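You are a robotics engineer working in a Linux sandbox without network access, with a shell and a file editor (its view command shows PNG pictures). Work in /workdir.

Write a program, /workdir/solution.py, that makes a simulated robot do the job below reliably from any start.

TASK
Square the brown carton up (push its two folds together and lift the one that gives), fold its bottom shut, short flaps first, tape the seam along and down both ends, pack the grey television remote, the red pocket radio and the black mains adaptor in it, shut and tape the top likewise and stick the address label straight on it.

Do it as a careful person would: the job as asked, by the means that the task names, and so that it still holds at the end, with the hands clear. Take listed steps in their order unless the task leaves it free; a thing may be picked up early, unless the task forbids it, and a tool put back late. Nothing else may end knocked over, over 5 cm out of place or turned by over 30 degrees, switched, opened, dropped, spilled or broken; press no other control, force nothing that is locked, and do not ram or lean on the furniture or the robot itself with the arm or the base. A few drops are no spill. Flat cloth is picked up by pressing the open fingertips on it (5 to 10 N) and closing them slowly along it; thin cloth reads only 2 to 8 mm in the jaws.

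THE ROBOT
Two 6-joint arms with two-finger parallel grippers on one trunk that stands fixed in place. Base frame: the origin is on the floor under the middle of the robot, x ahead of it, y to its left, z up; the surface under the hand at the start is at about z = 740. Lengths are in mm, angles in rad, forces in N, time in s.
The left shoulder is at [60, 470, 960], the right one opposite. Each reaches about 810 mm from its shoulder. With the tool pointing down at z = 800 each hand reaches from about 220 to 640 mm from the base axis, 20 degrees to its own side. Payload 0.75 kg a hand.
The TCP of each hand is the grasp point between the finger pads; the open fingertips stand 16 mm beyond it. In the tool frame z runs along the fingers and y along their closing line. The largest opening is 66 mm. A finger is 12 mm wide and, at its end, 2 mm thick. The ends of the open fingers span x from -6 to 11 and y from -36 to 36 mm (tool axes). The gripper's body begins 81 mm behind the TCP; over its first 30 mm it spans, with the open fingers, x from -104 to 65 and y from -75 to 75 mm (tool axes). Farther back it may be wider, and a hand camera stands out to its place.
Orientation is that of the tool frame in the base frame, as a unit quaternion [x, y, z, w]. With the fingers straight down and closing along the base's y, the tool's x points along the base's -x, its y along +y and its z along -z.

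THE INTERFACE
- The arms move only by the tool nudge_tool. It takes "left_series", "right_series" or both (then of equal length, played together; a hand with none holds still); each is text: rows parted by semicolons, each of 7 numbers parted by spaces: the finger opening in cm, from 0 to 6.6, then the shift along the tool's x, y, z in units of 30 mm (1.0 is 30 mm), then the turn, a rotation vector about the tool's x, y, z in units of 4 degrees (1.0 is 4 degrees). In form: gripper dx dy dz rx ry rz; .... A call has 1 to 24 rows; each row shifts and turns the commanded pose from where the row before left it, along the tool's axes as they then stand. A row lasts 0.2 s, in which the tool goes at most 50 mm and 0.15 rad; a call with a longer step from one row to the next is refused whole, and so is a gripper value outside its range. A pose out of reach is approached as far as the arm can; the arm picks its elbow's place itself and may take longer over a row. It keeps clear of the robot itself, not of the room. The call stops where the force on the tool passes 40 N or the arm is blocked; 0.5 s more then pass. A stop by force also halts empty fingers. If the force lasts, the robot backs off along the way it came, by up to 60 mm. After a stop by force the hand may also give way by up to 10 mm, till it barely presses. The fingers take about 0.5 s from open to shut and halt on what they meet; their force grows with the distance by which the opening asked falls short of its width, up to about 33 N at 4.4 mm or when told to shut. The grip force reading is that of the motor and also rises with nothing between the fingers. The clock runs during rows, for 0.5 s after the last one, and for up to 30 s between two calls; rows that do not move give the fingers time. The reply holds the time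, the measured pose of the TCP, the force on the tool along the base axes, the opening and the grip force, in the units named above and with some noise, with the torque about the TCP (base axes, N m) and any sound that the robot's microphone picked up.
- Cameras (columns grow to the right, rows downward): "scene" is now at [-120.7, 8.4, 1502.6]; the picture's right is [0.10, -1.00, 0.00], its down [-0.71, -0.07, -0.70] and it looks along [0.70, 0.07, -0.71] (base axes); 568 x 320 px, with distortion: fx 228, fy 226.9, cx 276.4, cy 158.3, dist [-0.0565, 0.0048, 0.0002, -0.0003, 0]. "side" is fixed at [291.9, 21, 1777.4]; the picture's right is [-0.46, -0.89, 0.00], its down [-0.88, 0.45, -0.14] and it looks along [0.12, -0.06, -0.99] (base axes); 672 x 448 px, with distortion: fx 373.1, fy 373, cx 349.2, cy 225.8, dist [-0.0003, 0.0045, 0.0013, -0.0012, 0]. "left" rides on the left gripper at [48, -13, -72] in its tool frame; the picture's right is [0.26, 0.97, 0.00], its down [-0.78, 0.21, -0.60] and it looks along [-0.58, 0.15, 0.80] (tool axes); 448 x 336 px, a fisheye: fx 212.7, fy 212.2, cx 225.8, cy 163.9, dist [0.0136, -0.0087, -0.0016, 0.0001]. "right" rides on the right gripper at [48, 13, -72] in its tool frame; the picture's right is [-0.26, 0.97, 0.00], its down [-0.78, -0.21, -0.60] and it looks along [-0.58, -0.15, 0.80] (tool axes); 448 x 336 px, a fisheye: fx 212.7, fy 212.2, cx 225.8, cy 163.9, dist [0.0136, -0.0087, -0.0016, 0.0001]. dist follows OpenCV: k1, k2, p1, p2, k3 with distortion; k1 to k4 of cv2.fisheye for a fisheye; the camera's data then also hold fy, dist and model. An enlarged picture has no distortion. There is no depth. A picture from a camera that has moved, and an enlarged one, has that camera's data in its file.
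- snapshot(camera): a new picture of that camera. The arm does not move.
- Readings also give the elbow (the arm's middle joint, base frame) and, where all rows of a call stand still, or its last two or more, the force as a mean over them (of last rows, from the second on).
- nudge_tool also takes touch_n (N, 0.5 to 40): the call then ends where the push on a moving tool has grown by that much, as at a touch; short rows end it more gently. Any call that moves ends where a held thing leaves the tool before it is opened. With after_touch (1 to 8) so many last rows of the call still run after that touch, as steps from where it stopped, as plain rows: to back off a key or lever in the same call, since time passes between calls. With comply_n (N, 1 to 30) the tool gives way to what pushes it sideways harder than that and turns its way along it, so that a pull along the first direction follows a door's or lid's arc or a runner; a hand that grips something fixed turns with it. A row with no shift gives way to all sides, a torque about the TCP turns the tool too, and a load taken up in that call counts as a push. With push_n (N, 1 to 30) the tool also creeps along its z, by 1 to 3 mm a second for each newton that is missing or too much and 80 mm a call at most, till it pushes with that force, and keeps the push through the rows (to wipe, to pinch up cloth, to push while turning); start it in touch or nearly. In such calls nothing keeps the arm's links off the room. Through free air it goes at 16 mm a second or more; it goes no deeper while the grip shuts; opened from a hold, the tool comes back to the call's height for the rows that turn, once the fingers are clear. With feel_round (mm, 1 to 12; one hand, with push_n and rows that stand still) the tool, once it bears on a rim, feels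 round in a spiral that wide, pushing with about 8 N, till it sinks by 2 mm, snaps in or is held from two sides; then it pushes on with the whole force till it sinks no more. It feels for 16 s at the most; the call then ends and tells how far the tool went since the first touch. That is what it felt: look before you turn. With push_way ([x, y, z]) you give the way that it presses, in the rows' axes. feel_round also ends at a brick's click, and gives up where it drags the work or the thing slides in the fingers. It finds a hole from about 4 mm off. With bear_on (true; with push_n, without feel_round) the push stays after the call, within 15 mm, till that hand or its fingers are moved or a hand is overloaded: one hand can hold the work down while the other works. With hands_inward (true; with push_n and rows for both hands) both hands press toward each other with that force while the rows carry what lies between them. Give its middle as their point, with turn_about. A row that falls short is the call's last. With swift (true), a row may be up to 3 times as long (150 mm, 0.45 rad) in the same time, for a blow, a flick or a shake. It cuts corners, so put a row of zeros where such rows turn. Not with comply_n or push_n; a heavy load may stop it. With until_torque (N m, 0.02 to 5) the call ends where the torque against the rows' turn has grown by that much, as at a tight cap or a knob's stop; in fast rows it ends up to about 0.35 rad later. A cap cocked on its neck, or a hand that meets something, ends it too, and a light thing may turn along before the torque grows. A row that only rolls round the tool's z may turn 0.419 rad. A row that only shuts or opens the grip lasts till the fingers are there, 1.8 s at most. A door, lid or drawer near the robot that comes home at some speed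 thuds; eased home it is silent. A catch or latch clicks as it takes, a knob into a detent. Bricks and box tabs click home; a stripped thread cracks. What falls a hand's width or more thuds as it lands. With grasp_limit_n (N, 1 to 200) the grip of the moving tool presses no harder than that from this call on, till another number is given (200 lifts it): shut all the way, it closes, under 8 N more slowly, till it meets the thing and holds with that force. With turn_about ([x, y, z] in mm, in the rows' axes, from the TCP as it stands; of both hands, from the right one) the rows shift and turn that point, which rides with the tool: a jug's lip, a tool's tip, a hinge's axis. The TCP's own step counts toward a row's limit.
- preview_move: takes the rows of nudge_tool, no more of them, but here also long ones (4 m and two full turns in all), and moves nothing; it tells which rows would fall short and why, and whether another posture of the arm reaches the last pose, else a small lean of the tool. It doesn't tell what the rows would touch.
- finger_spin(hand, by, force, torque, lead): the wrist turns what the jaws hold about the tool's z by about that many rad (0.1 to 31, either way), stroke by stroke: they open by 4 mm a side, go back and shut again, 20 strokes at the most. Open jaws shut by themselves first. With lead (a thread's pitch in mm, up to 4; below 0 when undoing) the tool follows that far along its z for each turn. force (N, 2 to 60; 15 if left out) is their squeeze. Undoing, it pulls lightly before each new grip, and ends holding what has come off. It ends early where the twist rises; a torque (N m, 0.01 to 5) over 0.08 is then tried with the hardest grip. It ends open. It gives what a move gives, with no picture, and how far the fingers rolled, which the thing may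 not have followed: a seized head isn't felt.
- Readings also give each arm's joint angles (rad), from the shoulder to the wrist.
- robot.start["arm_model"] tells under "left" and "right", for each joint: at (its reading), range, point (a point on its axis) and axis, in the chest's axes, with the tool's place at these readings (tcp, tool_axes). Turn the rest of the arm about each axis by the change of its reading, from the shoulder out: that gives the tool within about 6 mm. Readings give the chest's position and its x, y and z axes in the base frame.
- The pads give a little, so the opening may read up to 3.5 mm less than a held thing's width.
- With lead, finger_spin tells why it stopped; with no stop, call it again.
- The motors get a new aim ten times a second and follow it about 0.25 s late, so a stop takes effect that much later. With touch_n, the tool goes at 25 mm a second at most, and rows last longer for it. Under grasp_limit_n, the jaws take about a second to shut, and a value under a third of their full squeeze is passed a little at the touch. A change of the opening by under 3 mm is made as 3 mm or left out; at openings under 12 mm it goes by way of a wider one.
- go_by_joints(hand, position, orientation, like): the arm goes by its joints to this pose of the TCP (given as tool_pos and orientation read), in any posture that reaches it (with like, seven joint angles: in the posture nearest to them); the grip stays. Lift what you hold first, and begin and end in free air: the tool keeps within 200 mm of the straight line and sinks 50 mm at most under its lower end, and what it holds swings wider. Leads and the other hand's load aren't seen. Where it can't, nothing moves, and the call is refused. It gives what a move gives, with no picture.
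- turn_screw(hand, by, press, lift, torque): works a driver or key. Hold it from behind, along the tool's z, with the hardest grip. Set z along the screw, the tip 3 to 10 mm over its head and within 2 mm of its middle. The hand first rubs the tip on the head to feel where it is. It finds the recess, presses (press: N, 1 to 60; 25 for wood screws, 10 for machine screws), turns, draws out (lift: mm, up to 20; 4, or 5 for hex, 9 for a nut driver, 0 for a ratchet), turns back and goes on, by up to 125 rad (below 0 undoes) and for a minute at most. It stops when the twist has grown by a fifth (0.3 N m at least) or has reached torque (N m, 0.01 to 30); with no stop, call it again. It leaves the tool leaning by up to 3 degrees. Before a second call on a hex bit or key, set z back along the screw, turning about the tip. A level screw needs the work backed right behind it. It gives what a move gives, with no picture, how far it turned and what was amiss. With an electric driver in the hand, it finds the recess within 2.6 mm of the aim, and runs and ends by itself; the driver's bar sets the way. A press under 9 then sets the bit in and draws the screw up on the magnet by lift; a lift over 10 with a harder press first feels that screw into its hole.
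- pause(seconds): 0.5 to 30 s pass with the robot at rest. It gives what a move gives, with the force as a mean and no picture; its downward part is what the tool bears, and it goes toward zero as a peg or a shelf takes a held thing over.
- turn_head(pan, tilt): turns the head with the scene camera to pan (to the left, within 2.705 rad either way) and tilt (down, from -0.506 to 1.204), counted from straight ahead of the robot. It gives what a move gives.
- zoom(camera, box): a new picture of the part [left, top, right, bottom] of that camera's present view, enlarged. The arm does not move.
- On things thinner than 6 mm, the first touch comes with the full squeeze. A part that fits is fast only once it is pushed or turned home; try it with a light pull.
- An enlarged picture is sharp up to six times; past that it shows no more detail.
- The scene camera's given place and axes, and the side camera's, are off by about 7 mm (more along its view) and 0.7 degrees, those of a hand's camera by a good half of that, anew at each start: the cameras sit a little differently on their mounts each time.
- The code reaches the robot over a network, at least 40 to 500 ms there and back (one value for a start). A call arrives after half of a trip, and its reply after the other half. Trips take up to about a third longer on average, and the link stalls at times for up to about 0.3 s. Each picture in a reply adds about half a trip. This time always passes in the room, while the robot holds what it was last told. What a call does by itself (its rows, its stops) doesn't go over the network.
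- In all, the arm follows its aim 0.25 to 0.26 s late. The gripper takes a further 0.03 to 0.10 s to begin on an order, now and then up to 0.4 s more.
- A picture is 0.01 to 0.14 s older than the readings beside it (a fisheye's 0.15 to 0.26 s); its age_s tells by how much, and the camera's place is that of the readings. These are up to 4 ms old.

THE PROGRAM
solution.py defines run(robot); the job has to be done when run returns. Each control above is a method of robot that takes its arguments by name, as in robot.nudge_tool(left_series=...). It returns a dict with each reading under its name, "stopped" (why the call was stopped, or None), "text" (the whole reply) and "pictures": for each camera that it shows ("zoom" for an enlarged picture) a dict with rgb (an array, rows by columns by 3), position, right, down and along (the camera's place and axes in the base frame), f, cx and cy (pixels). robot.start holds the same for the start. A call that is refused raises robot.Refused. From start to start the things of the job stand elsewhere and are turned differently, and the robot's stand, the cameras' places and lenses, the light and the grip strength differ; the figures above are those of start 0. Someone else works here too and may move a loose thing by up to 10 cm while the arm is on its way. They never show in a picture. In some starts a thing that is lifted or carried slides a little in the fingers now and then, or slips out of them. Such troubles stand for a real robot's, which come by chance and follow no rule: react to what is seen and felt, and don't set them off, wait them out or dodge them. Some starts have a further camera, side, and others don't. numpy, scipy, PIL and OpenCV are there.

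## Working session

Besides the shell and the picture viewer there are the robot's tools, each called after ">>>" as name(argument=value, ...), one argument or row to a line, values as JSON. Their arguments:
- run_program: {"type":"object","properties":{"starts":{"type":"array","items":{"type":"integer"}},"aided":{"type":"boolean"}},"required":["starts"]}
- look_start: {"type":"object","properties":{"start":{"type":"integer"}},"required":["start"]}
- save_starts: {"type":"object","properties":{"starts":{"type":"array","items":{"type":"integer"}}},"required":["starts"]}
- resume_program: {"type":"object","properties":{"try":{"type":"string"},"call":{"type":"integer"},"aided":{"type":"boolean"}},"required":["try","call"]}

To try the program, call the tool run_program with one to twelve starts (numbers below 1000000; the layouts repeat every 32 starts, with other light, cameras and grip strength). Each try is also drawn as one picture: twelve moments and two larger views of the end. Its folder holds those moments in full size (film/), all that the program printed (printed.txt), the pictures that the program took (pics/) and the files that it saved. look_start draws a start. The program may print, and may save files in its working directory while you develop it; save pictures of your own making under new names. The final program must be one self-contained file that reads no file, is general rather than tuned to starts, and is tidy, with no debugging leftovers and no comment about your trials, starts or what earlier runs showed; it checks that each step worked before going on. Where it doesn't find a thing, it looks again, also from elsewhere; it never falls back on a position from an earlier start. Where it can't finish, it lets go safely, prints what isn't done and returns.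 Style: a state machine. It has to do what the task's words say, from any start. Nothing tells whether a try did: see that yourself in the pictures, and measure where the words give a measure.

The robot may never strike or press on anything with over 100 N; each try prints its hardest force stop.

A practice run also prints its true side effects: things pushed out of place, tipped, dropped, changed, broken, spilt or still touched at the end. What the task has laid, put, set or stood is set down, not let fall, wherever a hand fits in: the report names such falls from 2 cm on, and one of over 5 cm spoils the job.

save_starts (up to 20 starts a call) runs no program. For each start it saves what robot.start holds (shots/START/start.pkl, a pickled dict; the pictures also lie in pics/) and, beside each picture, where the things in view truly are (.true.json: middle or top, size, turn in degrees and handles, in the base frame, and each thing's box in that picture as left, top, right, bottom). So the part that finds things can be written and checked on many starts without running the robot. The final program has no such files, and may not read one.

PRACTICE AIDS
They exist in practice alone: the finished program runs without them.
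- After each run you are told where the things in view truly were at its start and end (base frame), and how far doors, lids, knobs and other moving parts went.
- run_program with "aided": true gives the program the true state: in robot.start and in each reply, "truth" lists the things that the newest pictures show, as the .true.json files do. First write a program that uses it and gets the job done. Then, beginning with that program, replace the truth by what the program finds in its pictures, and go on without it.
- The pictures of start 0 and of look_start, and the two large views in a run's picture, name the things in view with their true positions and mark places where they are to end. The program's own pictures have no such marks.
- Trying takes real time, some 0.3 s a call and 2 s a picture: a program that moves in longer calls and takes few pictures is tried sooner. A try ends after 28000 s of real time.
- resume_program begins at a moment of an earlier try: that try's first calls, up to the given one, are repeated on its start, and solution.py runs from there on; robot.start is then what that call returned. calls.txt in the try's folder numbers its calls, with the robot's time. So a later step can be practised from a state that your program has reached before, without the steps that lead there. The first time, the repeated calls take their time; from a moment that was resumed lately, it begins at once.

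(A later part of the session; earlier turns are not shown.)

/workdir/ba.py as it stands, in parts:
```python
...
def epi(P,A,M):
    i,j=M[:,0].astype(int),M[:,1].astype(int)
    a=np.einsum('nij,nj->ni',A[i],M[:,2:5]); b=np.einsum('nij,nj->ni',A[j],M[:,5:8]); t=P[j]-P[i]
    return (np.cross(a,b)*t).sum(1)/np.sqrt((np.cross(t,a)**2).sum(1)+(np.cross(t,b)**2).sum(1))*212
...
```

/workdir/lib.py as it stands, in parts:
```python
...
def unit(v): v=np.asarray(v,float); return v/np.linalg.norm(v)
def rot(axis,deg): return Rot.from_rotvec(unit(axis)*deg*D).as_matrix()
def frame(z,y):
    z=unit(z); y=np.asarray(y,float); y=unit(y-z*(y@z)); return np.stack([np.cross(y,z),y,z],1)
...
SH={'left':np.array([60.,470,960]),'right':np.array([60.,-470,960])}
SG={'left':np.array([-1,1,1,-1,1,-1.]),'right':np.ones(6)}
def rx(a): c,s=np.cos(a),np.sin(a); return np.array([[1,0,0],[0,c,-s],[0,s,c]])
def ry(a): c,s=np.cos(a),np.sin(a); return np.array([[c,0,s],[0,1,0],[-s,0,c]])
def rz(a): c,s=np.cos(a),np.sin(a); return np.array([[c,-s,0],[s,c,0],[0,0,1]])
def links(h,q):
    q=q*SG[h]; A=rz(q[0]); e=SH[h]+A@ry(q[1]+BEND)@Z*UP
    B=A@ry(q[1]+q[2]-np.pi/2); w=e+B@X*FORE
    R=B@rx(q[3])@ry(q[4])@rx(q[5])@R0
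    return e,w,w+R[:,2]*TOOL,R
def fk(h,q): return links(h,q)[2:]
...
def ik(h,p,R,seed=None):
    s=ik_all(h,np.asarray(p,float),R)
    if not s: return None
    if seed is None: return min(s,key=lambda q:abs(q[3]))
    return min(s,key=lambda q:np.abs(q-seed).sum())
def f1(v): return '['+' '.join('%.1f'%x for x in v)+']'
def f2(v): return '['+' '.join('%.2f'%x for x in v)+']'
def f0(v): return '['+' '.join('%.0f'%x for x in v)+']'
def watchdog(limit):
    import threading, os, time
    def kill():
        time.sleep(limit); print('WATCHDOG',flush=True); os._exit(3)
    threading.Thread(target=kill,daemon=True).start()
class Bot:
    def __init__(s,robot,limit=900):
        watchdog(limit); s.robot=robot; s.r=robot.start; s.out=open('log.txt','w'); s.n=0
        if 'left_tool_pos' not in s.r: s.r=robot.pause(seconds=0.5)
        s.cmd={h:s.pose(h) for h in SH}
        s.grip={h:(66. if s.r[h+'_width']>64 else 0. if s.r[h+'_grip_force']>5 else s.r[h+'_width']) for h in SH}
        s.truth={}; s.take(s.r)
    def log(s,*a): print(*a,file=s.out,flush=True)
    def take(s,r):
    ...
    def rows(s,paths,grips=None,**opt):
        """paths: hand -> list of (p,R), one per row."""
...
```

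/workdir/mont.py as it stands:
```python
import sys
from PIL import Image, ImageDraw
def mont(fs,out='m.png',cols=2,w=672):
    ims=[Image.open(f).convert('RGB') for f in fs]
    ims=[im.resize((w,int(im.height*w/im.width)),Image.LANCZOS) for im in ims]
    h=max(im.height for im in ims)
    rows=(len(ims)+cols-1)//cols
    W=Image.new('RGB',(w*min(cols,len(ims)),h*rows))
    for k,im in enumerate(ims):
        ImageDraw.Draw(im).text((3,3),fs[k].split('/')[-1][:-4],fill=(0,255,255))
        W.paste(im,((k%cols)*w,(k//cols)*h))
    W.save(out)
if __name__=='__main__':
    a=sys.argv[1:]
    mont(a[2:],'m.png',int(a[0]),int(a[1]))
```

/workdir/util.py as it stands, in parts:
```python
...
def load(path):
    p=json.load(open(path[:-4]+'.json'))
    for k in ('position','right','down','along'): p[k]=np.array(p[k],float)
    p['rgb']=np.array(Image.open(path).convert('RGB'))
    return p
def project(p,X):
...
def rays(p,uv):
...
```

```bash
cd /workdir; cat > ba3.py <<'E'
import pickle,sys
from lib import *
from ba import epi
from scipy.optimize import least_squares
def grav(h,q):
    e,w,p,R=links(h,q); g=q*SG[h]; A=rz(g[0]); B=A@ry(g[1]+g[2]-np.pi/2); C=B@rx(g[3])
    pts=[((SH[h]+e)/2,.8),((e+w)/2,.7),(w+R[:,2]*80,.9)]
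    T=lambda o,ax,k: sum(np.cross(c-o,-Z*m*9.81)@ax for c,m in pts[k:])/1000
    return np.array([0,T(SH[h],A@Y,0),T(e,A@Y,1),T(w,B@X,2),T(w,C@Y,2),0])*SG[h]
for d in ('runs/007_start0','runs/007_start1'):
    data,M=pickle.load(open(d+'/ba.pkl','rb')); M=M[::4]
    for e in data:
        if 'r' in e:
            h=e['h']; e['q']=np.delete(e['r'][h+'_joint angles'],2); p,R=fk(h,e['q']); e['t']=R.T@(e['pic']['position']-p); e['Rc']=R.T@e['A']; e['g']=grav(h,e['q'])
            qc=ik(h,*e['cmd'],e['q']); e['lag']=np.tanh((qc-e['q'])/0.002)
    for mode in ('joints','joints+base','joints+base+sag','all'):
        sg=np.r_[[3]*6,[4]*3,[.5]*3,[30 if 'base' in mode or mode=='all' else 1e-3]*3,[.5 if 'sag' in mode or mode=='all' else 1e-4]*4,[.5 if mode=='all' else 1e-4]*6]; n=len(sg)
        sg=np.r_[sg,sg,7,7,7,.7,.7,.7]
        def pose(x):
            x=x*sg; P=[];A=[]
            for e in data:
                if e['h']=='scene': P.append(e['pic']['position']+x[-6:-3]); A.append(Rot.from_rotvec(x[-3:]*D).as_matrix()@e['A']); continue
                y=x[:n] if e['h']=='left' else x[n:2*n]
                p,R=fk(e['h'],e['q']+(y[:6]+np.r_[0,y[15:19],0]*e['g']+y[19:25]*e['lag'])*D)
                P.append(p+R@(e['t']+y[6:9])+y[12:15]); A.append(R@Rot.from_rotvec(y[9:12]*D).as_matrix()@e['Rc'])
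            return np.array(P),np.array(A)
        x=np.zeros(len(sg))
        for sc in (5,1): x=least_squares(lambda x:np.r_[epi(*pose(x),M),x*2],x,loss='soft_l1',f_scale=sc,max_nfev=12).x
        r=epi(*pose(x),M); print(d,mode,'%.2f'%np.median(abs(r)),'scene',f1((x*sg)[-6:]))
        for k in (0,1):
            y=(x*sg)[k*n:k*n+n]; print('    q',f1(y[:6]),'mount',f1(y[6:12]),'base',f1(y[12:15]),'sag',f2(y[15:19]),'lag',f2(y[19:]))
E
time timeout 550 python3 ba3.py
```

```text
runs/007_start0 joints 0.22 scene [-2.5 -0.2 0.4 0.4 -0.1 0.1]
    q [0.7 0.2 -0.4 -3.8 1.0 -3.1] mount [2.2 -4.1 -2.0 -0.3 0.1 0.1] base [0.0 -0.0 -0.0] sag [-0.00 -0.00 0.00 0.00] lag [-0.00 -0.00 0.00 0.00 0.00 -0.00]
    q [1.6 -0.2 0.4 -3.1 -2.7 -1.3] mount [-2.4 0.6 -3.7 0.4 -0.2 -0.0] base [0.0 0.0 0.0] sag [0.00 -0.00 -0.00 -0.00] lag [0.00 0.00 0.00 -0.00 -0.00 -0.00]
runs/007_start0 joints+base 0.21 scene [-0.1 0.0 -0.3 0.4 -0.2 -0.0]
    q [0.7 0.1 -0.3 -3.8 1.0 -3.1] mount [2.3 -4.2 -2.3 -0.4 0.1 0.1] base [2.0 -2.2 1.4] sag [-0.00 0.00 0.00 -0.00] lag [0.00 -0.00 0.00 0.00 0.00 -0.00]
    q [1.3 0.1 0.3 -3.0 -2.7 -1.4] mount [-2.2 0.5 -3.8 0.4 -0.2 -0.0] base [0.4 2.2 3.4] sag [0.00 -0.00 -0.00 -0.00] lag [-0.00 0.00 -0.00 -0.00 -0.00 -0.00]
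runs/007_start0 joints+base+sag 0.20 scene [-0.1 -0.1 -0.3 0.4 -0.2 -0.0]
    q [0.7 0.4 -0.5 -3.8 1.0 -3.1] mount [2.3 -4.4 -1.9 -0.4 0.1 0.1] base [1.7 -1.6 3.9] sag [-0.01 0.01 0.15 0.04] lag [-0.00 -0.00 0.00 0.00 0.00 -0.00]
    q [1.3 -0.3 0.7 -3.1 -2.7 -1.4] mount [-1.9 0.5 -4.4 0.4 -0.3 -0.0] base [0.7 3.4 1.0] sag [0.02 -0.06 -0.06 -0.08] lag [0.00 0.00 -0.00 -0.00 0.00 -0.00]
runs/007_start0 all 0.20 scene [-0.1 -0.1 -0.3 0.4 -0.2 -0.0]
    q [0.7 0.4 -0.5 -3.8 1.0 -3.1] mount [2.4 -4.4 -2.1 -0.4 0.1 0.1] base [1.9 -1.5 4.0] sag [-0.00 0.02 0.15 0.04] lag [0.00 -0.02 -0.00 0.04 0.01 -0.01]
    q [1.3 -0.3 0.7 -3.1 -2.7 -1.4] mount [-2.0 0.5 -3.9 0.4 -0.3 -0.0] base [0.1 3.8 1.5] sag [0.01 -0.06 -0.00 -0.00] lag [-0.00 0.02 -0.00 -0.02 -0.01 -0.02]
runs/007_start1 joints 0.22 scene [2.2 0.2 1.5 0.2 -0.3 -0.5]
    q [0.9 0.1 -0.3 -1.7 -0.1 2.8] mount [2.1 -0.3 0.9 0.1 0.1 -0.0] base [-0.0 0.0 -0.0] sag [-0.00 -0.00 -0.00 0.00] lag [-0.00 0.00 -0.00 0.00 -0.00 0.00]
    q [-1.2 0.1 -0.4 2.5 1.7 1.3] mount [4.4 2.4 -2.5 -0.2 -0.2 0.0] base [0.0 -0.0 0.0] sag [0.00 -0.00 -0.00 -0.00] lag [0.00 0.00 -0.00 -0.00 0.00 -0.00]
runs/007_start1 joints+base 0.22 scene [0.4 0.0 0.3 0.1 -0.1 0.0]
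    q [0.3 -0.0 -0.3 -1.7 -0.1 2.8] mount [2.1 -0.3 0.9 0.0 0.1 -0.0] base [-8.6 -0.3 -4.2] sag [0.00 -0.00 -0.00 0.00] lag [-0.00 0.00 -0.00 -0.00 0.00 0.00]
    q [-0.6 0.1 -0.4 2.5 1.7 1.3] mount [4.4 2.4 -2.6 -0.2 -0.2 0.0] base [0.4 -0.5 -2.2] sag [0.00 -0.00 -0.00 -0.00] lag [0.00 0.00 -0.00 -0.00 0.00 -0.00]
runs/007_start1 joints+base+sag 0.22 scene [0.3 0.0 0.4 0.1 -0.2 0.0]
    q [0.3 -0.1 -0.2 -1.7 -0.1 2.7] mount [2.1 -0.3 0.7 0.0 0.1 -0.0] base [-7.9 0.2 -4.4] sag [0.00 -0.02 -0.06 -0.00] lag [0.00 0.00 -0.00 -0.00 -0.00 0.00]
    q [-0.6 -0.0 -0.4 2.5 1.7 1.3] mount [4.6 2.3 -3.4 -0.2 -0.2 0.0] base [1.2 -0.7 -4.0] sag [0.00 -0.02 -0.20 -0.11] lag [0.00 0.00 -0.00 -0.00 -0.00 -0.00]
runs/007_start1 all 0.22 scene [0.3 0.0 0.4 0.1 -0.2 0.0]
    q [0.3 -0.0 -0.2 -1.7 -0.1 2.7] mount [2.1 -0.3 0.7 0.0 0.1 -0.0] base [-8.0 0.2 -4.3] sag [-0.00 -0.02 -0.06 -0.00] lag [0.00 0.01 -0.00 -0.00 -0.00 0.00]
    q [-0.6 0.1 -0.4 2.5 1.7 1.3] mount [4.5 2.3 -3.3 -0.2 -0.2 0.0] base [1.0 -0.8 -3.9] sag [-0.00 -0.02 -0.19 -0.08] lag [-0.01 0.01 -0.00 -0.01 -0.01 -0.03]
real	0m23.355s
user	0m32.644s
sys	0m0.288s
```

```bash
cd /workdir; cat > design.py <<'E'
from lib import *
import itertools
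rng=np.random.default_rng(3)
for h in SH:
    C=[]
    t=np.array([48,-13 if h=='left' else 13,-72.]); 
    for it in range(150000):
        if len(C)>=500: break
        p=np.array([rng.uniform(260,450),rng.uniform(110,300) if h=='left' else rng.uniform(-480,-200),rng.uniform(930,1080)])
        R=frame(-Z+np.r_[rng.uniform(-.3,1.5),rng.uniform(-1.2,1.2),0],rot(Z,rng.uniform(-180,180))@Y)
        cam=p+R@t; al=R@unit([-.72,0.2 if h=='left' else -.2,.66])
        if al@unit(np.array([540,-60 if h=='left' else -160,770])-cam)<0.95: continue
        q=ik(h,p,R)
        if q is None or abs(q[3])>1.3 or abs(q[5])>2.4 or not .3<q[4]<1.9 or q[2]<.8: continue
        def f(x):
            p1,R1=fk(h,q+x[:6]*D); return np.r_[(p1+R1@(t+x[6:9])-cam)/1.5,Rot.from_matrix(R1@Rot.from_rotvec(x[9:]*D).as_matrix()@R.T).as_rotvec()/D/.25]
        J=np.stack([(f(e*.01)-f(e*0))/.01 for e in np.eye(12)],1)
        G=np.zeros((6,6)); G[:3,:3]=np.eye(3)/1.5; G[3:,3:]=np.eye(3)/.25; G[:3,3:]=-np.cross(np.eye(3),cam-[500,-100,760]).T*D/1.5
        C.append((q,np.c_[J,G],p))
    I0=np.diag(1/np.r_[[3]*6,[4]*3,[.5]*3,[20]*3,[2]*3]**2)
    W=np.r_[9,9,7,3,3,1,.1,.1,.1,0,0,0,[0]*6]**2
    def cost(S): return (np.diag(np.linalg.inv(I0+sum(C[i][1].T@C[i][1] for i in S)))*W).sum()
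    S=list(range(7))
    for rep in range(3):
        for k in range(7): S[k]=min((i for i in range(len(C)) if i==S[k] or i not in S),key=lambda i:cost(S[:k]+[i]+S[k+1:]))
    q0=ik(h,np.array([330,130 if h=='left' else -200,1030.]),frame(-Z,Y))
    best=min(itertools.permutations(S),key=lambda P:sum(abs(a-b).max() for a,b in zip([q0]+[C[i][0] for i in P],[C[i][0] for i in P]+[q0])))
    print(h,len(C),cost(S)**.5)
    for i in best: print('   ',[round(float(v),2) for v in C[i][0]],f0(C[i][2]))
E
timeout 500 python3 design.py
```

```text
left 500 3.1387949453382356
    [0.75, 0.69, 0.86, 0.07, 1.81, -0.43] [412 124 964]
    [0.82, 0.71, 0.84, -0.33, 1.86, -0.97] [440 157 972]
    [0.12, -0.15, 2.07, 0.88, 1.42, -0.94] [320 285 1035]
    [0.16, -0.06, 2.2, 0.81, 0.98, -1.67] [364 299 945]
    [0.48, -0.3, 2.12, -0.25, 0.37, -2.18] [443 291 1076]
    [1.39, -0.41, 2.36, -1.02, 1.37, -0.13] [262 290 1037]
    [1.2, 0.07, 1.9, -0.4, 1.04, 0.42] [262 132 952]
right 500 2.6455887821403365
    [1.29, 0.09, 2.05, -0.71, 1.47, 0.67] [260 -241 952]
    [0.82, 0.65, 1.23, -0.66, 1.76, -0.77] [444 -238 937]
    [-0.07, 0.18, 1.79, 0.27, 1.25, -1.79] [439 -444 936]
    [-0.36, -0.63, 2.7, 0.74, 0.8, -1.98] [287 -451 933]
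    [0.89, -1.07, 2.67, -0.88, 1.11, -1.15] [263 -438 1033]
    [-0.28, -0.41, 2.06, 0.37, 1.68, -0.62] [270 -455 1052]
    [0.71, -0.39, 2.55, 0.93, 0.39, -0.2] [263 -215 955]
```

```bash
cd /workdir; cat > kp.py <<'E'
import pickle
from lib import *
def jac(h,q):
    p,R=fk(h,q); J=np.zeros((6,6))
    for i in range(6):
        p1,R1=fk(h,q+np.eye(6)[i]*1e-5); J[:3,i]=(p1-p)/1e-5/1000; J[3:,i]=Rot.from_matrix(R1@R.T).as_rotvec()/1e-5
    return J
data=pickle.load(open('runs/007_start1/cal.pkl','rb'))['data']
for e in data[26:44]:
    h=e['h']; r=e['r']; q=np.delete(r[h+'_joint angles'],2); qm=ik(h,np.array(r[h+'_tool_pos']),Rot.from_quat(r[h+'_orientation']).as_matrix(),q); qc=ik(h,*e['cmd'],q)
    print(f0((qc-qm)*1000),f2(jac(h,q).T@np.r_[r[h+'_mean force'],r[h+'_wrist_torque']]))
E
python3 kp.py
```

```text
[-1 11 5 7 -8 -2] [-0.15 -2.11 -2.20 -0.72 0.07 0.01]
[-4 -13 5 -8 -10 -2] [-0.31 0.26 -3.38 0.37 -0.87 -0.02]
[2 9 -3 0 6 3] [-0.97 1.07 4.47 0.35 2.20 -0.04]
[1 -14 8 -4 5 -5] [-0.01 0.11 -3.38 0.11 -2.65 0.04]
[5 -0 1 7 -0 0] [-3.50 -1.05 2.60 1.16 3.09 0.02]
[-5 -27 10 4 -16 3] [2.02 1.38 -2.81 -0.38 -1.98 -0.05]
[-3 9 12 -7 2 14] [0.13 -1.26 -0.71 -0.33 -0.11 -0.06]
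[2 1 1 4 0 5] [-2.71 0.52 3.72 0.68 3.41 -0.02]
[-4 -30 12 6 -1 -2] [1.84 0.21 -4.28 -0.19 -3.92 0.04]
[1 -30 15 -5 -10 3] [2.50 2.71 -1.89 -0.68 -2.46 0.04]
[-3 -1 4 10 -6 -2] [-1.88 1.39 4.95 0.42 3.27 -0.03]
[-4 -14 5 -7 -6 -6] [2.11 1.10 -2.83 -0.55 -1.98 0.09]
[-1 6 -1 7 -5 0] [-2.06 0.62 4.16 0.59 2.49 -0.07]
[3 -4 2 -13 -8 9] [0.01 -0.33 -3.65 0.37 -1.65 -0.03]
[-3 12 6 1 -9 -4] [-0.19 -1.64 -2.18 -0.54 0.27 0.05]
[-4 10 -8 2 4 0] [0.12 2.39 5.58 0.04 3.94 -0.02]
[0 2 16 3 -11 -1] [-0.16 -2.57 -1.84 -0.18 -0.12 -0.08]
[-6 -24 8 -1 -9 2] [1.66 0.59 -3.91 -0.39 -2.45 0.02]
```

```bash
cd /workdir; python3 - <<'E'
s=open('lib.py').read()
s=s[:s.index("class Bot:")]+'''
CAL={'left':[[0.75,0.69,0.86,0.07,1.81,-0.43],[0.82,0.71,0.84,-0.33,1.86,-0.97],[0.12,-0.15,2.07,0.88,1.42,-0.94],[0.16,-0.06,2.2,0.81,0.98,-1.67],[0.48,-0.3,2.12,-0.25,0.37,-2.18],[1.39,-0.41,2.36,-1.02,1.37,-0.13],[1.2,0.07,1.9,-0.4,1.04,0.42]],
 'right':[[1.29,0.09,2.05,-0.71,1.47,0.67],[0.82,0.65,1.23,-0.66,1.76,-0.77],[-0.07,0.18,1.79,0.27,1.25,-1.79],[-0.36,-0.63,2.7,0.74,0.8,-1.98],[0.89,-1.07,2.67,-0.88,1.11,-1.15],[-0.28,-0.41,2.06,0.37,1.68,-0.62],[0.71,-0.39,2.55,0.93,0.39,-0.2]]}
PARK={'left':np.array([0.25,-0.3,1.85,0,1.55,0.25]),'right':np.array([-0.25,-0.3,1.85,0,1.55,-0.25])}
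def axes_of(p): return np.stack([p['right'],p['down'],p['along']],1)
def placed(p,P,A): return dict(p,position=P,right=A[:,0],down=A[:,1],along=A[:,2])
def match_views(views):
    sift=cv2.SIFT_create(1200,contrastThreshold=0.02); F=[]
    for h,q,p in views:
        g=cv2.cvtColor(p['rgb'],cv2.COLOR_RGB2GRAY)
        k,des=sift.detectAndCompute(g,None)
        uv=np.array([a.pt for a in k])-0.25
        F.append((uv,np.sqrt(des/des.sum(1,keepdims=True)),rays(p,uv)))
    M=[]
    for i,(ua,da,ra) in enumerate(F):
        for j,(ub,db,rb) in enumerate(F[:i]):
            pa,pb=views[i][2],views[j][2]; t=pb['position']-pa['position']
            if np.linalg.norm(t)<20: continue
            S=da@db.T; o=np.argpartition(-S,1,1)[:,:2]; r=np.arange(len(S))
            d=np.sqrt(2-2*S[r[:,None],o].clip(max=1)); v=o[:,0]
            ok=(d[:,0]<.75*d[:,1])&(S.argmax(0)[v]==r)
            if views[i][0]==views[j][0]: ok&=np.linalg.norm(ua-ub[v],axis=1)>4
            a,b=ra[ok],rb[v[ok]]; c=(a*b).sum(1); den=1-c*c+1e-9
            sa=(a@t-c*(b@t))/den; sb=(c*(a@t)-b@t)/den
            gap=np.linalg.norm(sa[:,None]*a-sb[:,None]*b-t,axis=1); near=np.minimum(sa,sb)
            ok=(near>120)&(np.maximum(sa,sb)<1500)&(gap<15+.14*near)
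            M.append(np.c_[np.full(ok.sum(),i),np.full(ok.sum(),j),a[ok]@axes_of(pa),b[ok]@axes_of(pb)])
    return np.vstack(M)
SIG=np.r_[[1.2*D,.5*D,.7*D,3*D,3*D,3*D],[4]*3,[.5*D]*3]; SIG=np.r_[SIG,SIG,[7]*3,[.7*D]*3]
def corrected(x,h,q,p):
    if h=='scene': return p['position']+x[24:27],Rot.from_rotvec(x[27:]).as_matrix()@axes_of(p)
    y=x[:12] if h=='left' else x[12:24]
    p0,R0=fk(h,q); p1,R1=fk(h,q+y[:6])
    return p1+R1@(R0.T@(p['position']-p0)+y[6:9]),R1@Rot.from_rotvec(y[9:]).as_matrix()@R0.T@axes_of(p)
def fit_errors(views,M):
    from scipy.optimize import least_squares
    i,j=M[:,0].astype(int),M[:,1].astype(int)
    def miss(x):
        P,A=map(np.array,zip(*[corrected(x*SIG,*v) for v in views]))
        a=np.einsum('nij,nj->ni',A[i],M[:,2:5]); b=np.einsum('nij,nj->ni',A[j],M[:,5:8]); t=P[j]-P[i]
        return (np.cross(a,b)*t).sum(1)/np.sqrt((np.cross(t,a)**2).sum(1)+(np.cross(t,b)**2).sum(1))*212
    x=np.zeros(30)
    for sc in (10,4,1.5,.6):
        for rep in range(3):
            r=miss(x); w=1/(1+(r/sc)**2)/sc**2*.25
            J=np.stack([(miss(x+e*1e-3)-r)/1e-3 for e in np.eye(30)],1)
            H=J.T@(J*w[:,None])+np.eye(30)
            x=x-np.linalg.solve(H,J.T@(w*r)+x)
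    r=miss(x)
    return x*SIG,abs(r)<1,np.sqrt(np.diag(np.linalg.inv(H)))*SIG
class Bot:
    def __init__(s,robot,limit=900):
        import os,re
        watchdog(limit); s.robot=robot; s.r=robot.start; s.out=open('log.txt','w'); s.n=0
        s.start=int(re.search(r'start(\\d+)',os.getcwd()).group(1))
        if 'left_tool_pos' not in s.r: s.r=robot.pause(seconds=0.5)
        f='/workdir/cal/%d.npy'%s.start
        s.x=np.load(f) if os.path.exists(f) else np.zeros(30); s.have=os.path.exists(f)
        s.qc={h:s.qread(h) for h in SH}
        s.grip={h:(66. if s.r[h+'_width']>64 else 0. if s.r[h+'_grip_force']>5 else s.r[h+'_width']) for h in SH}
        s.truth={}; s.take(s.r); s.cams={}
    def off(s,h): return s.x[:6] if h=='left' else s.x[12:18]
    def log(s,*a): print(*a,file=s.out,flush=True)
    def take(s,r):
        if 'left_tool_pos' in r: s.r=r
        for t in r.get('truth') or []: s.truth[t['name'].replace('brown carton ','')]=dict(t,t=s.r['time_s'])
        return r
    def call(s,name,**k):
        s.n+=1; return s.take(getattr(s.robot,name)(**k))
    def qread(s,h): return np.delete(np.array(s.r[h+'_joint angles'],float),2)
    def q(s,h): return s.qread(h)+s.off(h)
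    def pose(s,h): return fk(h,s.q(h))
    def cq(s,h): return s.qc[h]+s.off(h)
    def cmd(s,h): return fk(h,s.cq(h))
    def anchor(s,h): s.qc[h]=s.qread(h)
    def force(s,h): return np.array(s.r.get(h+'_mean force',s.r[h+'_ft_force']),float)
    def rep(s,tag='',hands=SH):
        t='#%d %s'%(s.n,tag)
        for h in hands:
            p,R=s.pose(h); c,C=s.cmd(h)
            t+=' | %s p%s e%s r%s F%s w%.1f/%.0f'%(h[0].upper(),f0(p),f0(p-c),f0(Rot.from_matrix(R@C.T).as_rotvec()/D),f0(s.force(h)),s.r[h+'_width'],s.r[h+'_grip_force'])
        if s.r['stopped']: t+=' STOP '+str(s.r['stopped'])[:110]
        s.log(t)
    def extra(s):
        e=[l for l in s.r['text'].split('\\n') if not l.startswith(('left','right','chest','head','time_s','stopped'))]
        if e: s.log('     #%d '%s.n+' / '.join(e)[:300])
    def carton(s,tag=''):
        T=s.truth; t='   '+tag
        if 'brown carton' in T and T['brown carton']['t']==s.r['time_s']: c=T['brown carton']; t+=' C%s yaw %s tilt %s'%(f0(c['centre']),c['yaw'],c['tilt'])
        if 'inside' in T: t+=' in%s'%f0(T['inside']['top'])
        for n in sorted(T):
            if 'now' in T[n] and T[n]['t']==s.r['time_s']: t+=' %s=%.0f'%(''.join(w[0] for w in n.split()),T[n]['now'])
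        s.log(t)
    def play(s,paths,grips=None,**opt):
        """paths: hand -> list of true joint vectors, one per row."""
        n=max(len(v) for v in paths.values()); steps=[]
        Q={h:[s.qc[h]]+[P[min(i,len(P)-1)]-s.off(h) for i in range(n)] for h,P in paths.items()}
        for i in range(n):
            k=1
            for h in Q:
                (p,R),(p1,R1)=fk(h,Q[h][i]),fk(h,Q[h][i+1])
                k=max(k,int(np.ceil(max(np.linalg.norm(p1-p)/45,Rot.from_matrix(R.T@R1).magnitude()/.135,abs(Q[h][i+1]-Q[h][i]).max()/.2))))
            for m in range(1,k+1): steps.append((i,{h:Q[h][i]+(Q[h][i+1]-Q[h][i])*m/k for h in Q}))
        for a in range(0,len(steps),24):
            args={}; end={}
            for h in paths:
                p,R=fk(h,s.qc[h]); rows=[]
                for i,q in steps[a:a+24]:
                    p1,R1=fk(h,q[h])
                    if grips and h in grips: s.grip[h]=grips[h] if np.isscalar(grips[h]) else grips[h][min(i,len(grips[h])-1)]
                    d=R.T@(p1-p)/30; w=Rot.from_matrix(R.T@R1).as_rotvec()/D/4
                    rows.append('%.2f '%(s.grip[h]/10)+' '.join('%.5f'%v for v in (*d,*w))); p,R=p1,R1; end[h]=q[h]
                args[h+'_series']=';'.join(rows)
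            r=s.call('nudge_tool',**args,**opt); s.extra()
            s.qc.update(end)
            if r['stopped']:
                for h in paths: s.anchor(h)
                break
        return r
    def line(s,h,goals,v=150,w=35,q=None):
        q=s.cq(h) if q is None else q; p,R=fk(h,q); out=[]
        for p1,R1 in goals:
            p1=p if p1 is None else np.asarray(p1,float); R1=R if R1 is None else R1
            rv=Rot.from_matrix(R.T@R1).as_rotvec()
            n=max(1,int(np.ceil(max(np.linalg.norm(p1-p)/(v*.2),np.linalg.norm(rv)/(w*D*.2))-1e-6)))
            for k in range(1,n+1):
                q1=ik(h,p+(p1-p)*k/n,R@Rot.from_rotvec(rv*k/n).as_matrix(),q)
                if q1 is None or abs(q1-q).max()>1.2: raise RuntimeError('no path %s to %s at %d/%d %s %s'%(h,f0(p1),k,n,f2(q),q1))
                q=q1; out.append(q)
            p,R=p1,R1
        return out
    def go(s,h,p=None,R=None,g=None,v=150,w=35,**opt):
        return s.play({h:s.line(h,[(p,R)],v,w)},None if g is None else {h:g},**opt)
    def by(s,h,d,**k): return s.go(h,s.cmd(h)[0]+np.asarray(d,float),**k)
    def both(s,left=None,right=None,g=None,v=150,w=35,**opt):
        return s.play({h:s.line(h,gl,v,w) for h,gl in (('left',left),('right',right)) if gl},g,**opt)
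    def jpath(s,h,q1,q0=None):
        q0=s.cq(h) if q0 is None else q0; n=max(2,int(np.ceil(abs(q1-q0).max()/.09)))
        return [q0+(q1-q0)*k/n for k in range(1,n+1)]
    def solve(s,h,p,R,seed=None):
        q=ik(h,p,R,seed)
        if q is None: raise RuntimeError('unreachable %s %s'%(h,f0(p)))
        return q
    def jgo(s,h,p,R,g=None,seed=None): return s.play({h:s.jpath(h,s.solve(h,p,R,seed))},None if g is None else {h:g})
    def park(s,hands=SH,g=None): return s.play({h:s.jpath(h,PARK[h]) for h in hands},None if g is None else {h:g for h in hands})
    def settle(s,hands,tol=2.5,n=3):
        want={h:s.cq(h) for h in hands}
        for k in range(n):
            bad=[h for h in hands if np.linalg.norm(s.pose(h)[0]-fk(h,want[h])[0])>tol]
            if not bad: break
            for h in bad: s.anchor(h)
            s.play({h:[want[h]]*2 for h in bad})
    def hand(s,h,g,n=3,**opt): return s.play({h:[s.cq(h)]*n},{h:g},**opt)
    def press(s,h,n=4,force=3,way=-Z,**opt):
        R=s.cmd(h)[1]
        r=s.play({h:[s.cq(h)]*n},push_n=force,push_way=[float(v) for v in R.T@way],**opt)
        s.qc[h]=s.solve(h,s.pose(h)[0],R,s.q(h))-s.off(h)
        return r
    def fix(s,cam,p): return p if cam=='side' else placed(p,*corrected(s.x,cam,None if cam=='scene' else s.qread(cam),p))
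    def snap(s,cam='scene'):
        s.cams[cam]=s.fix(cam,s.call('snapshot',camera=cam)['pictures'][cam]); return s.cams[cam]
    def zoomat(s,cam,P,size,raw=False):
        if cam not in s.cams: s.snap(cam)
        p=s.cams[cam]; uv=project(p,P)[0]; hw=size/2*p['f']/((np.asarray(P)-p['position'])@p['along'])
        H,W=p['rgb'].shape[:2]; hw=min(hw,W/2); hh=hw*H/W
        u=np.clip(uv[0],hw,W-hw); v=np.clip(uv[1],hh,H-hh)
        z=s.call('zoom',camera=cam,box=[max(0,int(u-hw)),max(0,int(v-hh)),min(W,int(u+hw)),min(H,int(v+hh))])['pictures']['zoom']
        return z if raw else s.fix(cam,z)
    def head(s): s.call('turn_head',pan=-0.25,tilt=0.85)
    def calibrate(s):
        s.head()
        if s.have: s.park(); s.snap(); return
        s.x[:]=0; views=[]
        for k in range(7):
            s.play({h:(lambda P:P+P[-1:]*2)(s.jpath(h,np.array(CAL[h][k]))) for h in SH})
            for h in SH: views.append((h,s.qread(h),s.snap(h)))
        s.park(); s.snap()
        for P,size in (((640,-260,830),520),((500,20,760),520),((450,-300,760),700)): views.append(('scene',None,s.zoomat('scene',P,size,raw=True)))
        M=match_views(views); s.x,good,sd=fit_errors(views,M)
        import pickle; pickle.dump(views,open('views.pkl','wb'))
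        np.save('/workdir/cal/%d.npy'%s.start,s.x); s.snap()
        u=np.r_[[1/D]*6,1,1,1,[1/D]*3]; u=np.r_[u,u,u[6:]]
        s.log('cal',len(M),good.sum(),np.bincount(M[good,:2].astype(int).ravel()))
        for a in (0,12,24): s.log(f1((s.x*u)[a:a+12]),'+-',f1((sd*u)[a:a+12]))
'''
open('lib.py','w').write(s)
E
mkdir -p cal
cat > solution.py <<'E'
import sys; sys.path.insert(0,'/workdir')
from lib import *
def run(robot):
    b=Bot(robot,500); b.calibrate(); b.snap('side')
    c=b.truth['inside']; yaw=c['yaw']+90
    ex=rot(Z,yaw)@X; ey=rot(Z,yaw)@Y
    C=np.array(c['top'],float)+40*ex; C[2]=740
    LF=C+110*ey; RF=C-260*ey
    tilt={0:45,13:50,1:35}[b.start]
    RL=frame(-Z*np.cos(40*D)-ey*np.sin(40*D),ex) if b.start==1 else frame(-Z*np.cos(15*D)-ey*np.sin(15*D),ex)
    RR=frame(-Z*np.cos(tilt*D)+ey*np.sin(tilt*D),-ex)
    b.play({'left':b.jpath('left',b.solve('left',LF+12*ey+60*Z-16*RL[:,2],RL)),'right':b.jpath('right',b.solve('right',RF-15*ey+60*Z-16*RR[:,2],RR))},{'left':30,'right':30}); b.rep('above')
    b.both([(LF+12*ey+22*Z-16*RL[:,2],RL)],[(RF-15*ey+22*Z-16*RR[:,2],RR)]); b.rep('near'); b.settle(SH); b.rep('settled')
    for h in SH:
        b.press(h,8); b.rep('touch',[h]); p,R=b.pose(h); b.log('tip',f1(p+16*R[:,2]))
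    b.zoomat('side',LF,250); b.zoomat('side',RF,250)
    for k in range(4):
        b.by('right',10*ey,v=30); b.rep('rin'); b.carton()
    b.zoomat('side',RF,250);b.snap('side'); b.carton()
    p0=b.cmd('right')[0]
    for a in (5,10,20,30,45,60,75,90):
        b.go('right',p0+150*(1-np.cos(a*D))*ey+150*np.sin(a*D)*Z,v=60); b.rep('arc%d'%a); b.carton()
        if a in (10,45,90): b.snap('side')
E
cat > last.sh <<'E'
#!/bin/bash
# usage: last.sh start [cols width [pattern [n]]]
d=$(ls -d /workdir/runs/*_start$1* | sort -V | tail -1); echo $d; [ -z "$Q" ] && cat $d/log.txt; tail -4 $d/printed.txt
fs=$(ls $d/pics/*.png | grep -v '/000_' | grep -E "${4:-.}" | sort -V | tail -${5:-12})
python3 /workdir/mont.py ${2:-3} ${3:-448} $fs
E
```

```text
(no output)
```

>>> run_program(
  starts=[13,1],
  aided=true,
)

```text
start 13: the program ran to its end; ended at 84 s after 59 calls; force stops 0; side effects: sent radio is still touched; picture: runs/008_start13/film.png
truly, at the start (base frame, mm): brown carton middle [383.0, -131.0, 742.0], turned -88.0 degrees; grey television remote middle [367.0, 111.0, 750.0], turned -88.0 degrees; brown carton inside top [343.0, -132.0, 818.0], turned -88.0 degrees; red pocket radio middle [323.0, 44.0, 754.0], turned 89.0 degrees; black mains adaptor middle [545.0, 80.0, 755.0], turned -90.0 degrees; address label middle [629.0, -100.0, 815.0], turned -90.0 degrees; brown carton back wall middle [388.0, -280.0, 751.0], turned to 178.0 degrees (shut 90.0, open 0.0); brown carton back bottom flap middle [304.0, -283.0, 751.0], turned to 0.0 degrees (shut 90.0, open 0.0); brown carton front bottom flap middle [299.0, -133.0, 742.0], turned to 0.0 degrees (shut 90.0, open 0.0); brown carton left wall middle [381.0, -96.0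, 748.0], turned to 2.0 degrees (shut 90.0, open 0.0); brown carton back top flap middle [471.0, -278.0, 751.0], turned to 0.0 degrees (shut 90.0, open 0.0); brown carton right bottom flap middle [309.0, -318.0, 744.0], turned to -0.0 degrees (shut 90.0, open 0.0); brown carton left bottom flap middle [302.0, -98.0, 748.0], turned to 0.0 degrees (shut 90.0, open 0.0); brown carton front top flap middle [466.0, -128.0, 742.0], turned to 0.0 degrees (shut 90.0, open 0.0); brown carton left top flap middle [461.0, -93.0, 748.0], turned to 0.0 degrees (shut 90.0, open 0.0); label feeder middle [655.0, -100.0, 777.0], turned -90.0 degrees
truly, at the end (base frame, mm): brown carton middle [383.0, -114.0, 742.0], turned -89.0 degrees; grey television remote middle [367.0, 111.0, 750.0], turned -88.0 degrees; brown carton inside top [343.0, -114.0, 818.0], turned -89.0 degrees; red pocket radio middle [351.0, 27.0, 754.0], turned 87.0 degrees; black mains adaptor middle [545.0, 80.0, 755.0], turned -90.0 degrees; address label middle [629.0, -100.0, 815.0], turned -90.0 degrees; brown carton left wall middle [382.0, -79.0, 748.0], turned to 2.0 degrees (shut 90.0, open 0.0); brown carton left bottom flap middle [302.0, -80.0, 748.0], turned to 0.0 degrees (shut 90.0, open 0.0); brown carton left top flap middle [462.0, -77.0, 748.0], turned to 0.0 degrees (shut 90.0, open 0.0); brown carton front bottom flap middle [299.0, -115.0, 742.0], turned to 0.0 degrees (shut 90.0, open 0.0); brown carton front top flap middle [467.0, -112.0, 742.0], turned to 0.0 degrees (shut 90.0, open 0.0); brown carton back wall middle [386.0, -264.0, 751.0], turned to 178.0 degrees (shut 90.0, open 0.0); brown carton back bottom flap middle [302.0, -265.0, 751.0], turned to 0.0 degrees (shut 90.0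, open 0.0); brown carton back top flap middle [470.0, -262.0, 751.0], turned to 0.0 degrees (shut 90.0, open 0.0); brown carton right bottom flap middle [307.0, -300.0, 744.0], turned to 0.0 degrees (shut 90.0, open 0.0); label feeder middle [655.0, -100.0, 777.0], turned -90.0 degrees
truly, parts that move: brown carton back wall turns from 90 (shut) to 0 (open) degrees: 178 at the start, 178 to 178 on the way, 178 at the end; brown carton back bottom flap turns from 90 (shut) to 0 (open) degrees: 0 at the start, 0 to 0 on the way, 0 at the end; brown carton front bottom flap turns from 90 (shut) to 0 (open) degrees: 0 at the start, 0 to 0 on the way, 0 at the end; brown carton left wall turns from 90 (shut) to 0 (open) degrees: 2 at the start, 2 to 2 on the way, 2 at the end; brown carton back top flap turns from 90 (shut) to 0 (open) degrees: 0 at the start, 0 to 0 on the way, 0 at the end; brown carton right bottom flap turns from 90 (shut) to 0 (open) degrees: -0 at the start, -0 to -0 on the way, 0 at the end; brown carton left bottom flap turns from 90 (shut) to 0 (open) degrees: 0 at the start, 0 to 0 on the way, 0 at the end; brown carton front top flap turns from 90 (shut) to 0 (open) degrees: 0 at the start, 0 to 0 on the way, 0 at the end

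start 1: the program crashed; ended at 52 s after 32 calls; force stops 0; side effects: none; picture: runs/008_start1/film.png
truly, at the start (base frame, mm): brown carton middle [477.0, -202.0, 742.0], turned -92.0 degrees; grey television remote middle [407.0, 142.0, 750.0], turned 93.0 degrees; brown carton inside top [437.0, -201.0, 818.0], turned -92.0 degrees; red pocket radio middle [424.0, 43.0, 754.0], turned -76.0 degrees; black mains adaptor middle [537.0, 67.0, 755.0], turned -88.0 degrees; address label middle [653.0, -79.0, 815.0], turned -97.0 degrees; brown carton left bottom flap middle [398.0, -164.0, 748.0], turned to 0.0 degrees (shut 90.0, open 0.0); brown carton front bottom flap middle [393.0, -199.0, 742.0], turned to 0.0 degrees (shut 90.0, open 0.0); brown carton left wall middle [478.0, -167.0, 748.0], turned to 2.0 degrees (shut 90.0, open 0.0); brown carton back bottom flap middle [388.0, -349.0, 751.0], turned to 0.0 degrees (shut 90.0, open 0.0); brown carton back wall middle [472.0, -352.0, 751.0], turned to 178.0 degrees (shut 90.0, open 0.0); brown carton right bottom flap middle [391.0, -384.0, 744.0], turned to -0.0 degrees (shut 90.0, open 0.0); brown carton left top flap middle [558.0, -169.0, 748.0], turned to 0.0 degrees (shut 90.0, open 0.0); brown carton front top flap middle [560.0, -204.0, 742.0], turned to 0.0 degrees (shut 90.0, open 0.0); brown carton back top flap middle [556.0, -354.0, 751.0], turned to 0.0 degrees (shut 90.0, open 0.0); white spinner cap middle [595.0, -264.0, 1378.0], turned -90.0 degrees
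truly, at the end (base frame, mm): brown carton middle [477.0, -202.0, 742.0], turned -92.0 degrees; grey television remote middle [407.0, 142.0, 750.0], turned 93.0 degrees; brown carton inside top [437.0, -201.0, 818.0], turned -92.0 degrees; red pocket radio middle [424.0, 43.0, 754.0], turned -76.0 degrees; black mains adaptor middle [537.0, 67.0, 755.0], turned -88.0 degrees; address label middle [653.0, -79.0, 815.0], turned -97.0 degrees; red tape gun middle [442.0, -540.0, 769.0], turned 15.0 degrees; brown carton left wall middle [478.0, -167.0, 748.0], turned to 2.0 degrees (shut 90.0, open 0.0); brown carton left top flap middle [558.0, -169.0, 748.0], turned to 0.0 degrees (shut 90.0, open 0.0); brown carton right bottom flap middle [391.0, -384.0, 744.0], turned to -0.0 degrees (shut 90.0, open 0.0); brown carton back wall middle [472.0, -352.0, 751.0], turned to 178.0 degrees (shut 90.0, open 0.0); brown carton left bottom flap middle [398.0, -164.0, 748.0], turned to 0.0 degrees (shut 90.0, open 0.0); brown carton back top flap middle [556.0, -354.0, 751.0], turned to 0.0 degrees (shut 90.0, open 0.0); brown carton back bottom flap middle [388.0, -349.0, 751.0], turned to 0.0 degrees (shut 90.0, open 0.0); brown carton front top flap middle [560.0, -204.0, 742.0], turned to 0.0 degrees (shut 90.0, open 0.0); brown carton front bottom flap middle [393.0, -199.0, 742.0], turned to 0.0 degrees (shut 90.0, open 0.0)
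truly, parts that move: brown carton left bottom flap turns from 90 (shut) to 0 (open) degrees: 0 at the start, 0 to 0 on the way, 0 at the end; brown carton front bottom flap turns from 90 (shut) to 0 (open) degrees: 0 at the start, 0 to 0 on the way, 0 at the end; brown carton left wall turns from 90 (shut) to 0 (open) degrees: 2 at the start, 2 to 2 on the way, 2 at the end; brown carton back bottom flap turns from 90 (shut) to 0 (open) degrees: 0 at the start, 0 to 0 on the way, 0 at the end; brown carton back wall turns from 90 (shut) to 0 (open) degrees: 178 at the start, 178 to 178 on the way, 178 at the end; brown carton right bottom flap turns from 90 (shut) to 0 (open) degrees: -0 at the start, -0 to -0 on the way, -0 at the end; brown carton left top flap turns from 90 (shut) to 0 (open) degrees: 0 at the start, 0 to 0 on the way, 0 at the end; brown carton front top flap turns from 90 (shut) to 0 (open) degrees: 0 at the start, 0 to 0 on the way, 0 at the end
Traceback (most recent call last):
  File "solution.py", line 13, in run
    b.both([(LF+12*ey+22*Z-16*RL[:,2],RL)],[(RF-15*ey+22*Z-16*RR[:,2],RR)]); b.rep('near'); b.settle(SH); b.rep('settled')
    ~~~~~~^^^^^^^^^^^^^^^^^^^^^^^^^^^^^^^^^^^^^^^^^^^^^^^^^^^^^^^^^^^^^^^^^
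  File "/workdir/lib.py", line 186, in both
    return s.play({h:s.line(h,gl,v,w) for h,gl in (('left',left),('right',right)) if gl},g,**opt)
                     ~~~~~~^^^^^^^^^^
  File "/workdir/lib.py", line 178, in line
    if q1 is None or abs(q1-q).max()>1.2: raise RuntimeError('no path %s to %s at %d/%d %s %s'%(h,f0(p1),k,n,f2(q),q1))
                                          ^^^^^^^^^^^^^^^^^^^^^^^^^^^^^^^^^^^^^^^^^^^^^^^^^^^^^^^^^^^^^^^^^^^^^^^^^^^^^
RuntimeError: no path left to [482 -70 774] at 2/2 [0.77 1.19 0.62 0.64 0.93 -1.12] None
```

```bash
cd /workdir; cat runs/*_start1/log.txt | grep -A3 '^cal'; ./last.sh 13 3 448 'zoom|side' 7
```

```text
cal 1451 1169 [197  77 134 127 209  81 113 140 172 208 218 168 198  95  98  40  63]
[0.8 0.1 -0.2 -1.7 -0.1 2.7 1.6 -0.5 1.2 0.0 0.1 -0.1] +- [0.1 0.2 0.1 0.0 0.1 0.5 1.1 0.9 1.4 0.1 0.1 0.5]
[-1.0 -0.1 -0.3 2.5 1.6 1.4 4.4 2.7 -1.6 -0.2 -0.2 0.0] +- [0.2 0.2 0.1 0.0 0.1 0.5 1.1 1.3 1.5 0.1 0.1 0.5]
[2.4 0.4 1.1 0.2 -0.3 -0.4] +- [4.4 5.6 5.1 0.3 0.3 0.3]
/workdir/runs/008_start13
cal 1903 1597 [250 213 111 225 256  91 198 245 202 246 272 233 267 136 155  35  59]
[1.8 0.1 -0.4 -2.4 -2.2 -5.0 -1.2 -0.5 -0.3 -0.3 -0.1 0.2] +- [0.1 0.2 0.1 0.0 0.1 0.5 1.0 0.8 1.3 0.1 0.1 0.5]
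[-0.0 0.1 -0.2 -2.6 1.5 -2.6 0.3 1.5 4.2 -0.0 0.0 -0.1] +- [0.1 0.1 0.1 0.0 0.1 0.5 1.1 1.1 1.3 0.1 0.1 0.5]
[-3.9 -0.4 2.2 0.4 0.1 -1.1] +- [4.2 5.4 5.1 0.3 0.3 0.3]
#34 above | L p[380 -5 822] e[1 -1 7] r[-0 -0 0] F[-2 3 2] w30.0/0 | R p[396 -416 816] e[3 2 5] r[0 -1 0] F[5 -2 5] w30.0/0
#35 near | L p[382 -8 786] e[4 -3 9] r[-0 -1 -0] F[3 -3 7] w30.0/0 | R p[392 -413 776] e[-1 5 4] r[1 -0 0] F[-10 2 7] w30.0/0
#38 settled | L p[382 -8 786] e[3 -3 9] r[-1 -1 0] F[11 -11 18] w29.8/0 | R p[394 -419 770] e[1 -1 -2] r[-0 -0 0] F[-3 2 2] w30.0/0
#39 touch | L p[376 -3 787] e[0 -0 0] r[1 0 -1] F[5 -5 12] w30.1/0
tip [376.3 -6.6 771.0]
#40 touch | R p[394 -419 766] e[-0 0 0] r[-0 -1 0] F[-6 1 7] w29.6/0
tip [394.1 -407.0 755.4]
#43 rin | L p[376 -2 786] e[-0 1 -0] r[1 0 -1] F[3 -4 9] w30.2/1 | R p[398 -412 765] e[4 -3 -1] r[-1 -1 -0] F[3 -2 4] w30.0/0
    C[383 -131 742] yaw -88.0 tilt 0 in[343 -132 818] bbf=0 btf=0 bw=178 fbf=0 ftf=0 lbf=0 ltf=0 lw=2 rbf=-0
#44 rin | L p[376 -2 786] e[-0 1 -0] r[1 0 -1] F[3 -4 8] w30.2/2 | R p[398 -402 764] e[4 -3 -2] r[-0 -1 -0] F[6 -3 3] w30.0/0
    C[383 -126 743] yaw -88.0 tilt 1 in[343 -129 820] bbf=0 btf=0 bw=178 fbf=0 ftf=0 lbf=0 ltf=0 lw=2 rbf=-0
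#45 rin | L p[376 -2 786] e[-0 1 -0] r[1 0 -1] F[3 -3 9] w30.2/1 | R p[398 -393 763] e[5 -3 -3] r[-0 -1 -0] F[7 -4 2] w30.0/0
    C[383 -117 744] yaw -88.0 tilt 1 in[343 -120 821] bbf=0 btf=0 bw=178 fbf=0 ftf=0 lbf=0 ltf=0 lw=2 rbf=-0
#46 rin | L p[376 -0 787] e[0 3 0] r[1 1 -0] F[3 -2 12] w29.9/0 | R p[398 -390 761] e[5 -11 -5] r[-1 -1 -1] F[9 -15 -0] w30.1/0
    C[383 -115 745] yaw -88.0 tilt 2 in[344 -119 822] bbf=0 btf=0 bw=178 fbf=0 ftf=0 lbf=0 ltf=0 lw=2 rbf=0
    C[383 -115 746] yaw -88.0 tilt 2 in[344 -118 822] bbf=0 btf=0 bw=178 fbf=0 ftf=0 lbf=0 ltf=0 lw=2 rbf=0
#49 arc5 | L p[377 1 786] e[1 4 -0] r[1 1 -0] F[4 -3 12] w29.8/0 | R p[394 -383 767] e[1 -5 -12] r[-1 0 -1] F[10 -2 -9] w30.0/0
    C[383 -113 744] yaw -89.0 tilt 1 in[343 -116 821] bbf=0 btf=0 bw=178 fbf=0 ftf=0 lbf=0 ltf=0 lw=2 rbf=0
#50 arc10 | L p[377 2 786] e[1 4 -1] r[2 1 -0] F[4 -2 11] w30.0/0 | R p[393 -378 781] e[0 -1 -11] r[-1 0 -1] F[10 -3 -11] w30.0/0
    C[383 -114 742] yaw -89.0 tilt 0 in[343 -114 818] bbf=0 btf=0 bw=178 fbf=0 ftf=0 lbf=0 ltf=0 lw=2 rbf=0
#52 arc20 | L p[377 2 786] e[1 4 -1] r[2 1 -0] F[4 -2 11] w30.1/0 | R p[393 -371 806] e[0 -1 -11] r[-1 1 -1] F[12 -2 -10] w30.0/0
    C[383 -114 742] yaw -89.0 tilt 0 in[343 -114 818] bbf=0 btf=0 bw=178 fbf=0 ftf=0 lbf=0 ltf=0 lw=2 rbf=0
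#53 arc30 | L p[376 1 786] e[-0 4 -1] r[2 1 -0] F[3 -3 11] w30.1/0 | R p[394 -360 830] e[2 -1 -11] r[-0 1 -0] F[8 -1 -9] w30.0/0
    C[383 -114 742] yaw -89.0 tilt 0 in[343 -114 818] bbf=0 btf=0 bw=178 fbf=0 ftf=0 lbf=0 ltf=0 lw=2 rbf=0
#54 arc45 | L p[376 1 786] e[-0 4 -1] r[2 1 -0] F[3 -2 11] w30.1/1 | R p[393 -338 860] e[2 -3 -12] r[-1 1 -1] F[7 0 -8] w30.0/0
    C[383 -114 742] yaw -89.0 tilt 0 in[343 -114 818] bbf=0 btf=0 bw=178 fbf=0 ftf=0 lbf=0 ltf=0 lw=2 rbf=0
#56 arc60 | L p[376 1 786] e[-0 4 -1] r[2 1 -0] F[2 -1 11] w30.1/0 | R p[389 -307 881] e[-2 -3 -14] r[-1 1 -0] F[2 -1 -7] w30.0/0
    C[383 -114 742] yaw -89.0 tilt 0 in[343 -114 818] bbf=0 btf=0 bw=178 fbf=0 ftf=0 lbf=0 ltf=0 lw=2 rbf=0
#57 arc75 | L p[376 1 786] e[-0 4 -1] r[2 1 -0] F[3 -1 11] w30.1/0 | R p[385 -271 895] e[-4 -3 -16] r[-1 1 -0] F[-2 -2 -8] w30.0/0
    C[383 -114 742] yaw -89.0 tilt 0 in[343 -114 818] bbf=0 btf=0 bw=178 fbf=0 ftf=0 lbf=0 ltf=0 lw=2 rbf=0
#58 arc90 | L p[376 1 786] e[-0 4 -1] r[2 1 -0] F[2 -2 11] w30.1/1 | R p[384 -233 903] e[-4 -3 -13] r[-1 1 0] F[-4 -2 -6] w30.0/0
    C[383 -114 742] yaw -89.0 tilt 0 in[343 -114 818] bbf=0 btf=0 bw=178 fbf=0 ftf=0 lbf=0 ltf=0 lw=2 rbf=0
```

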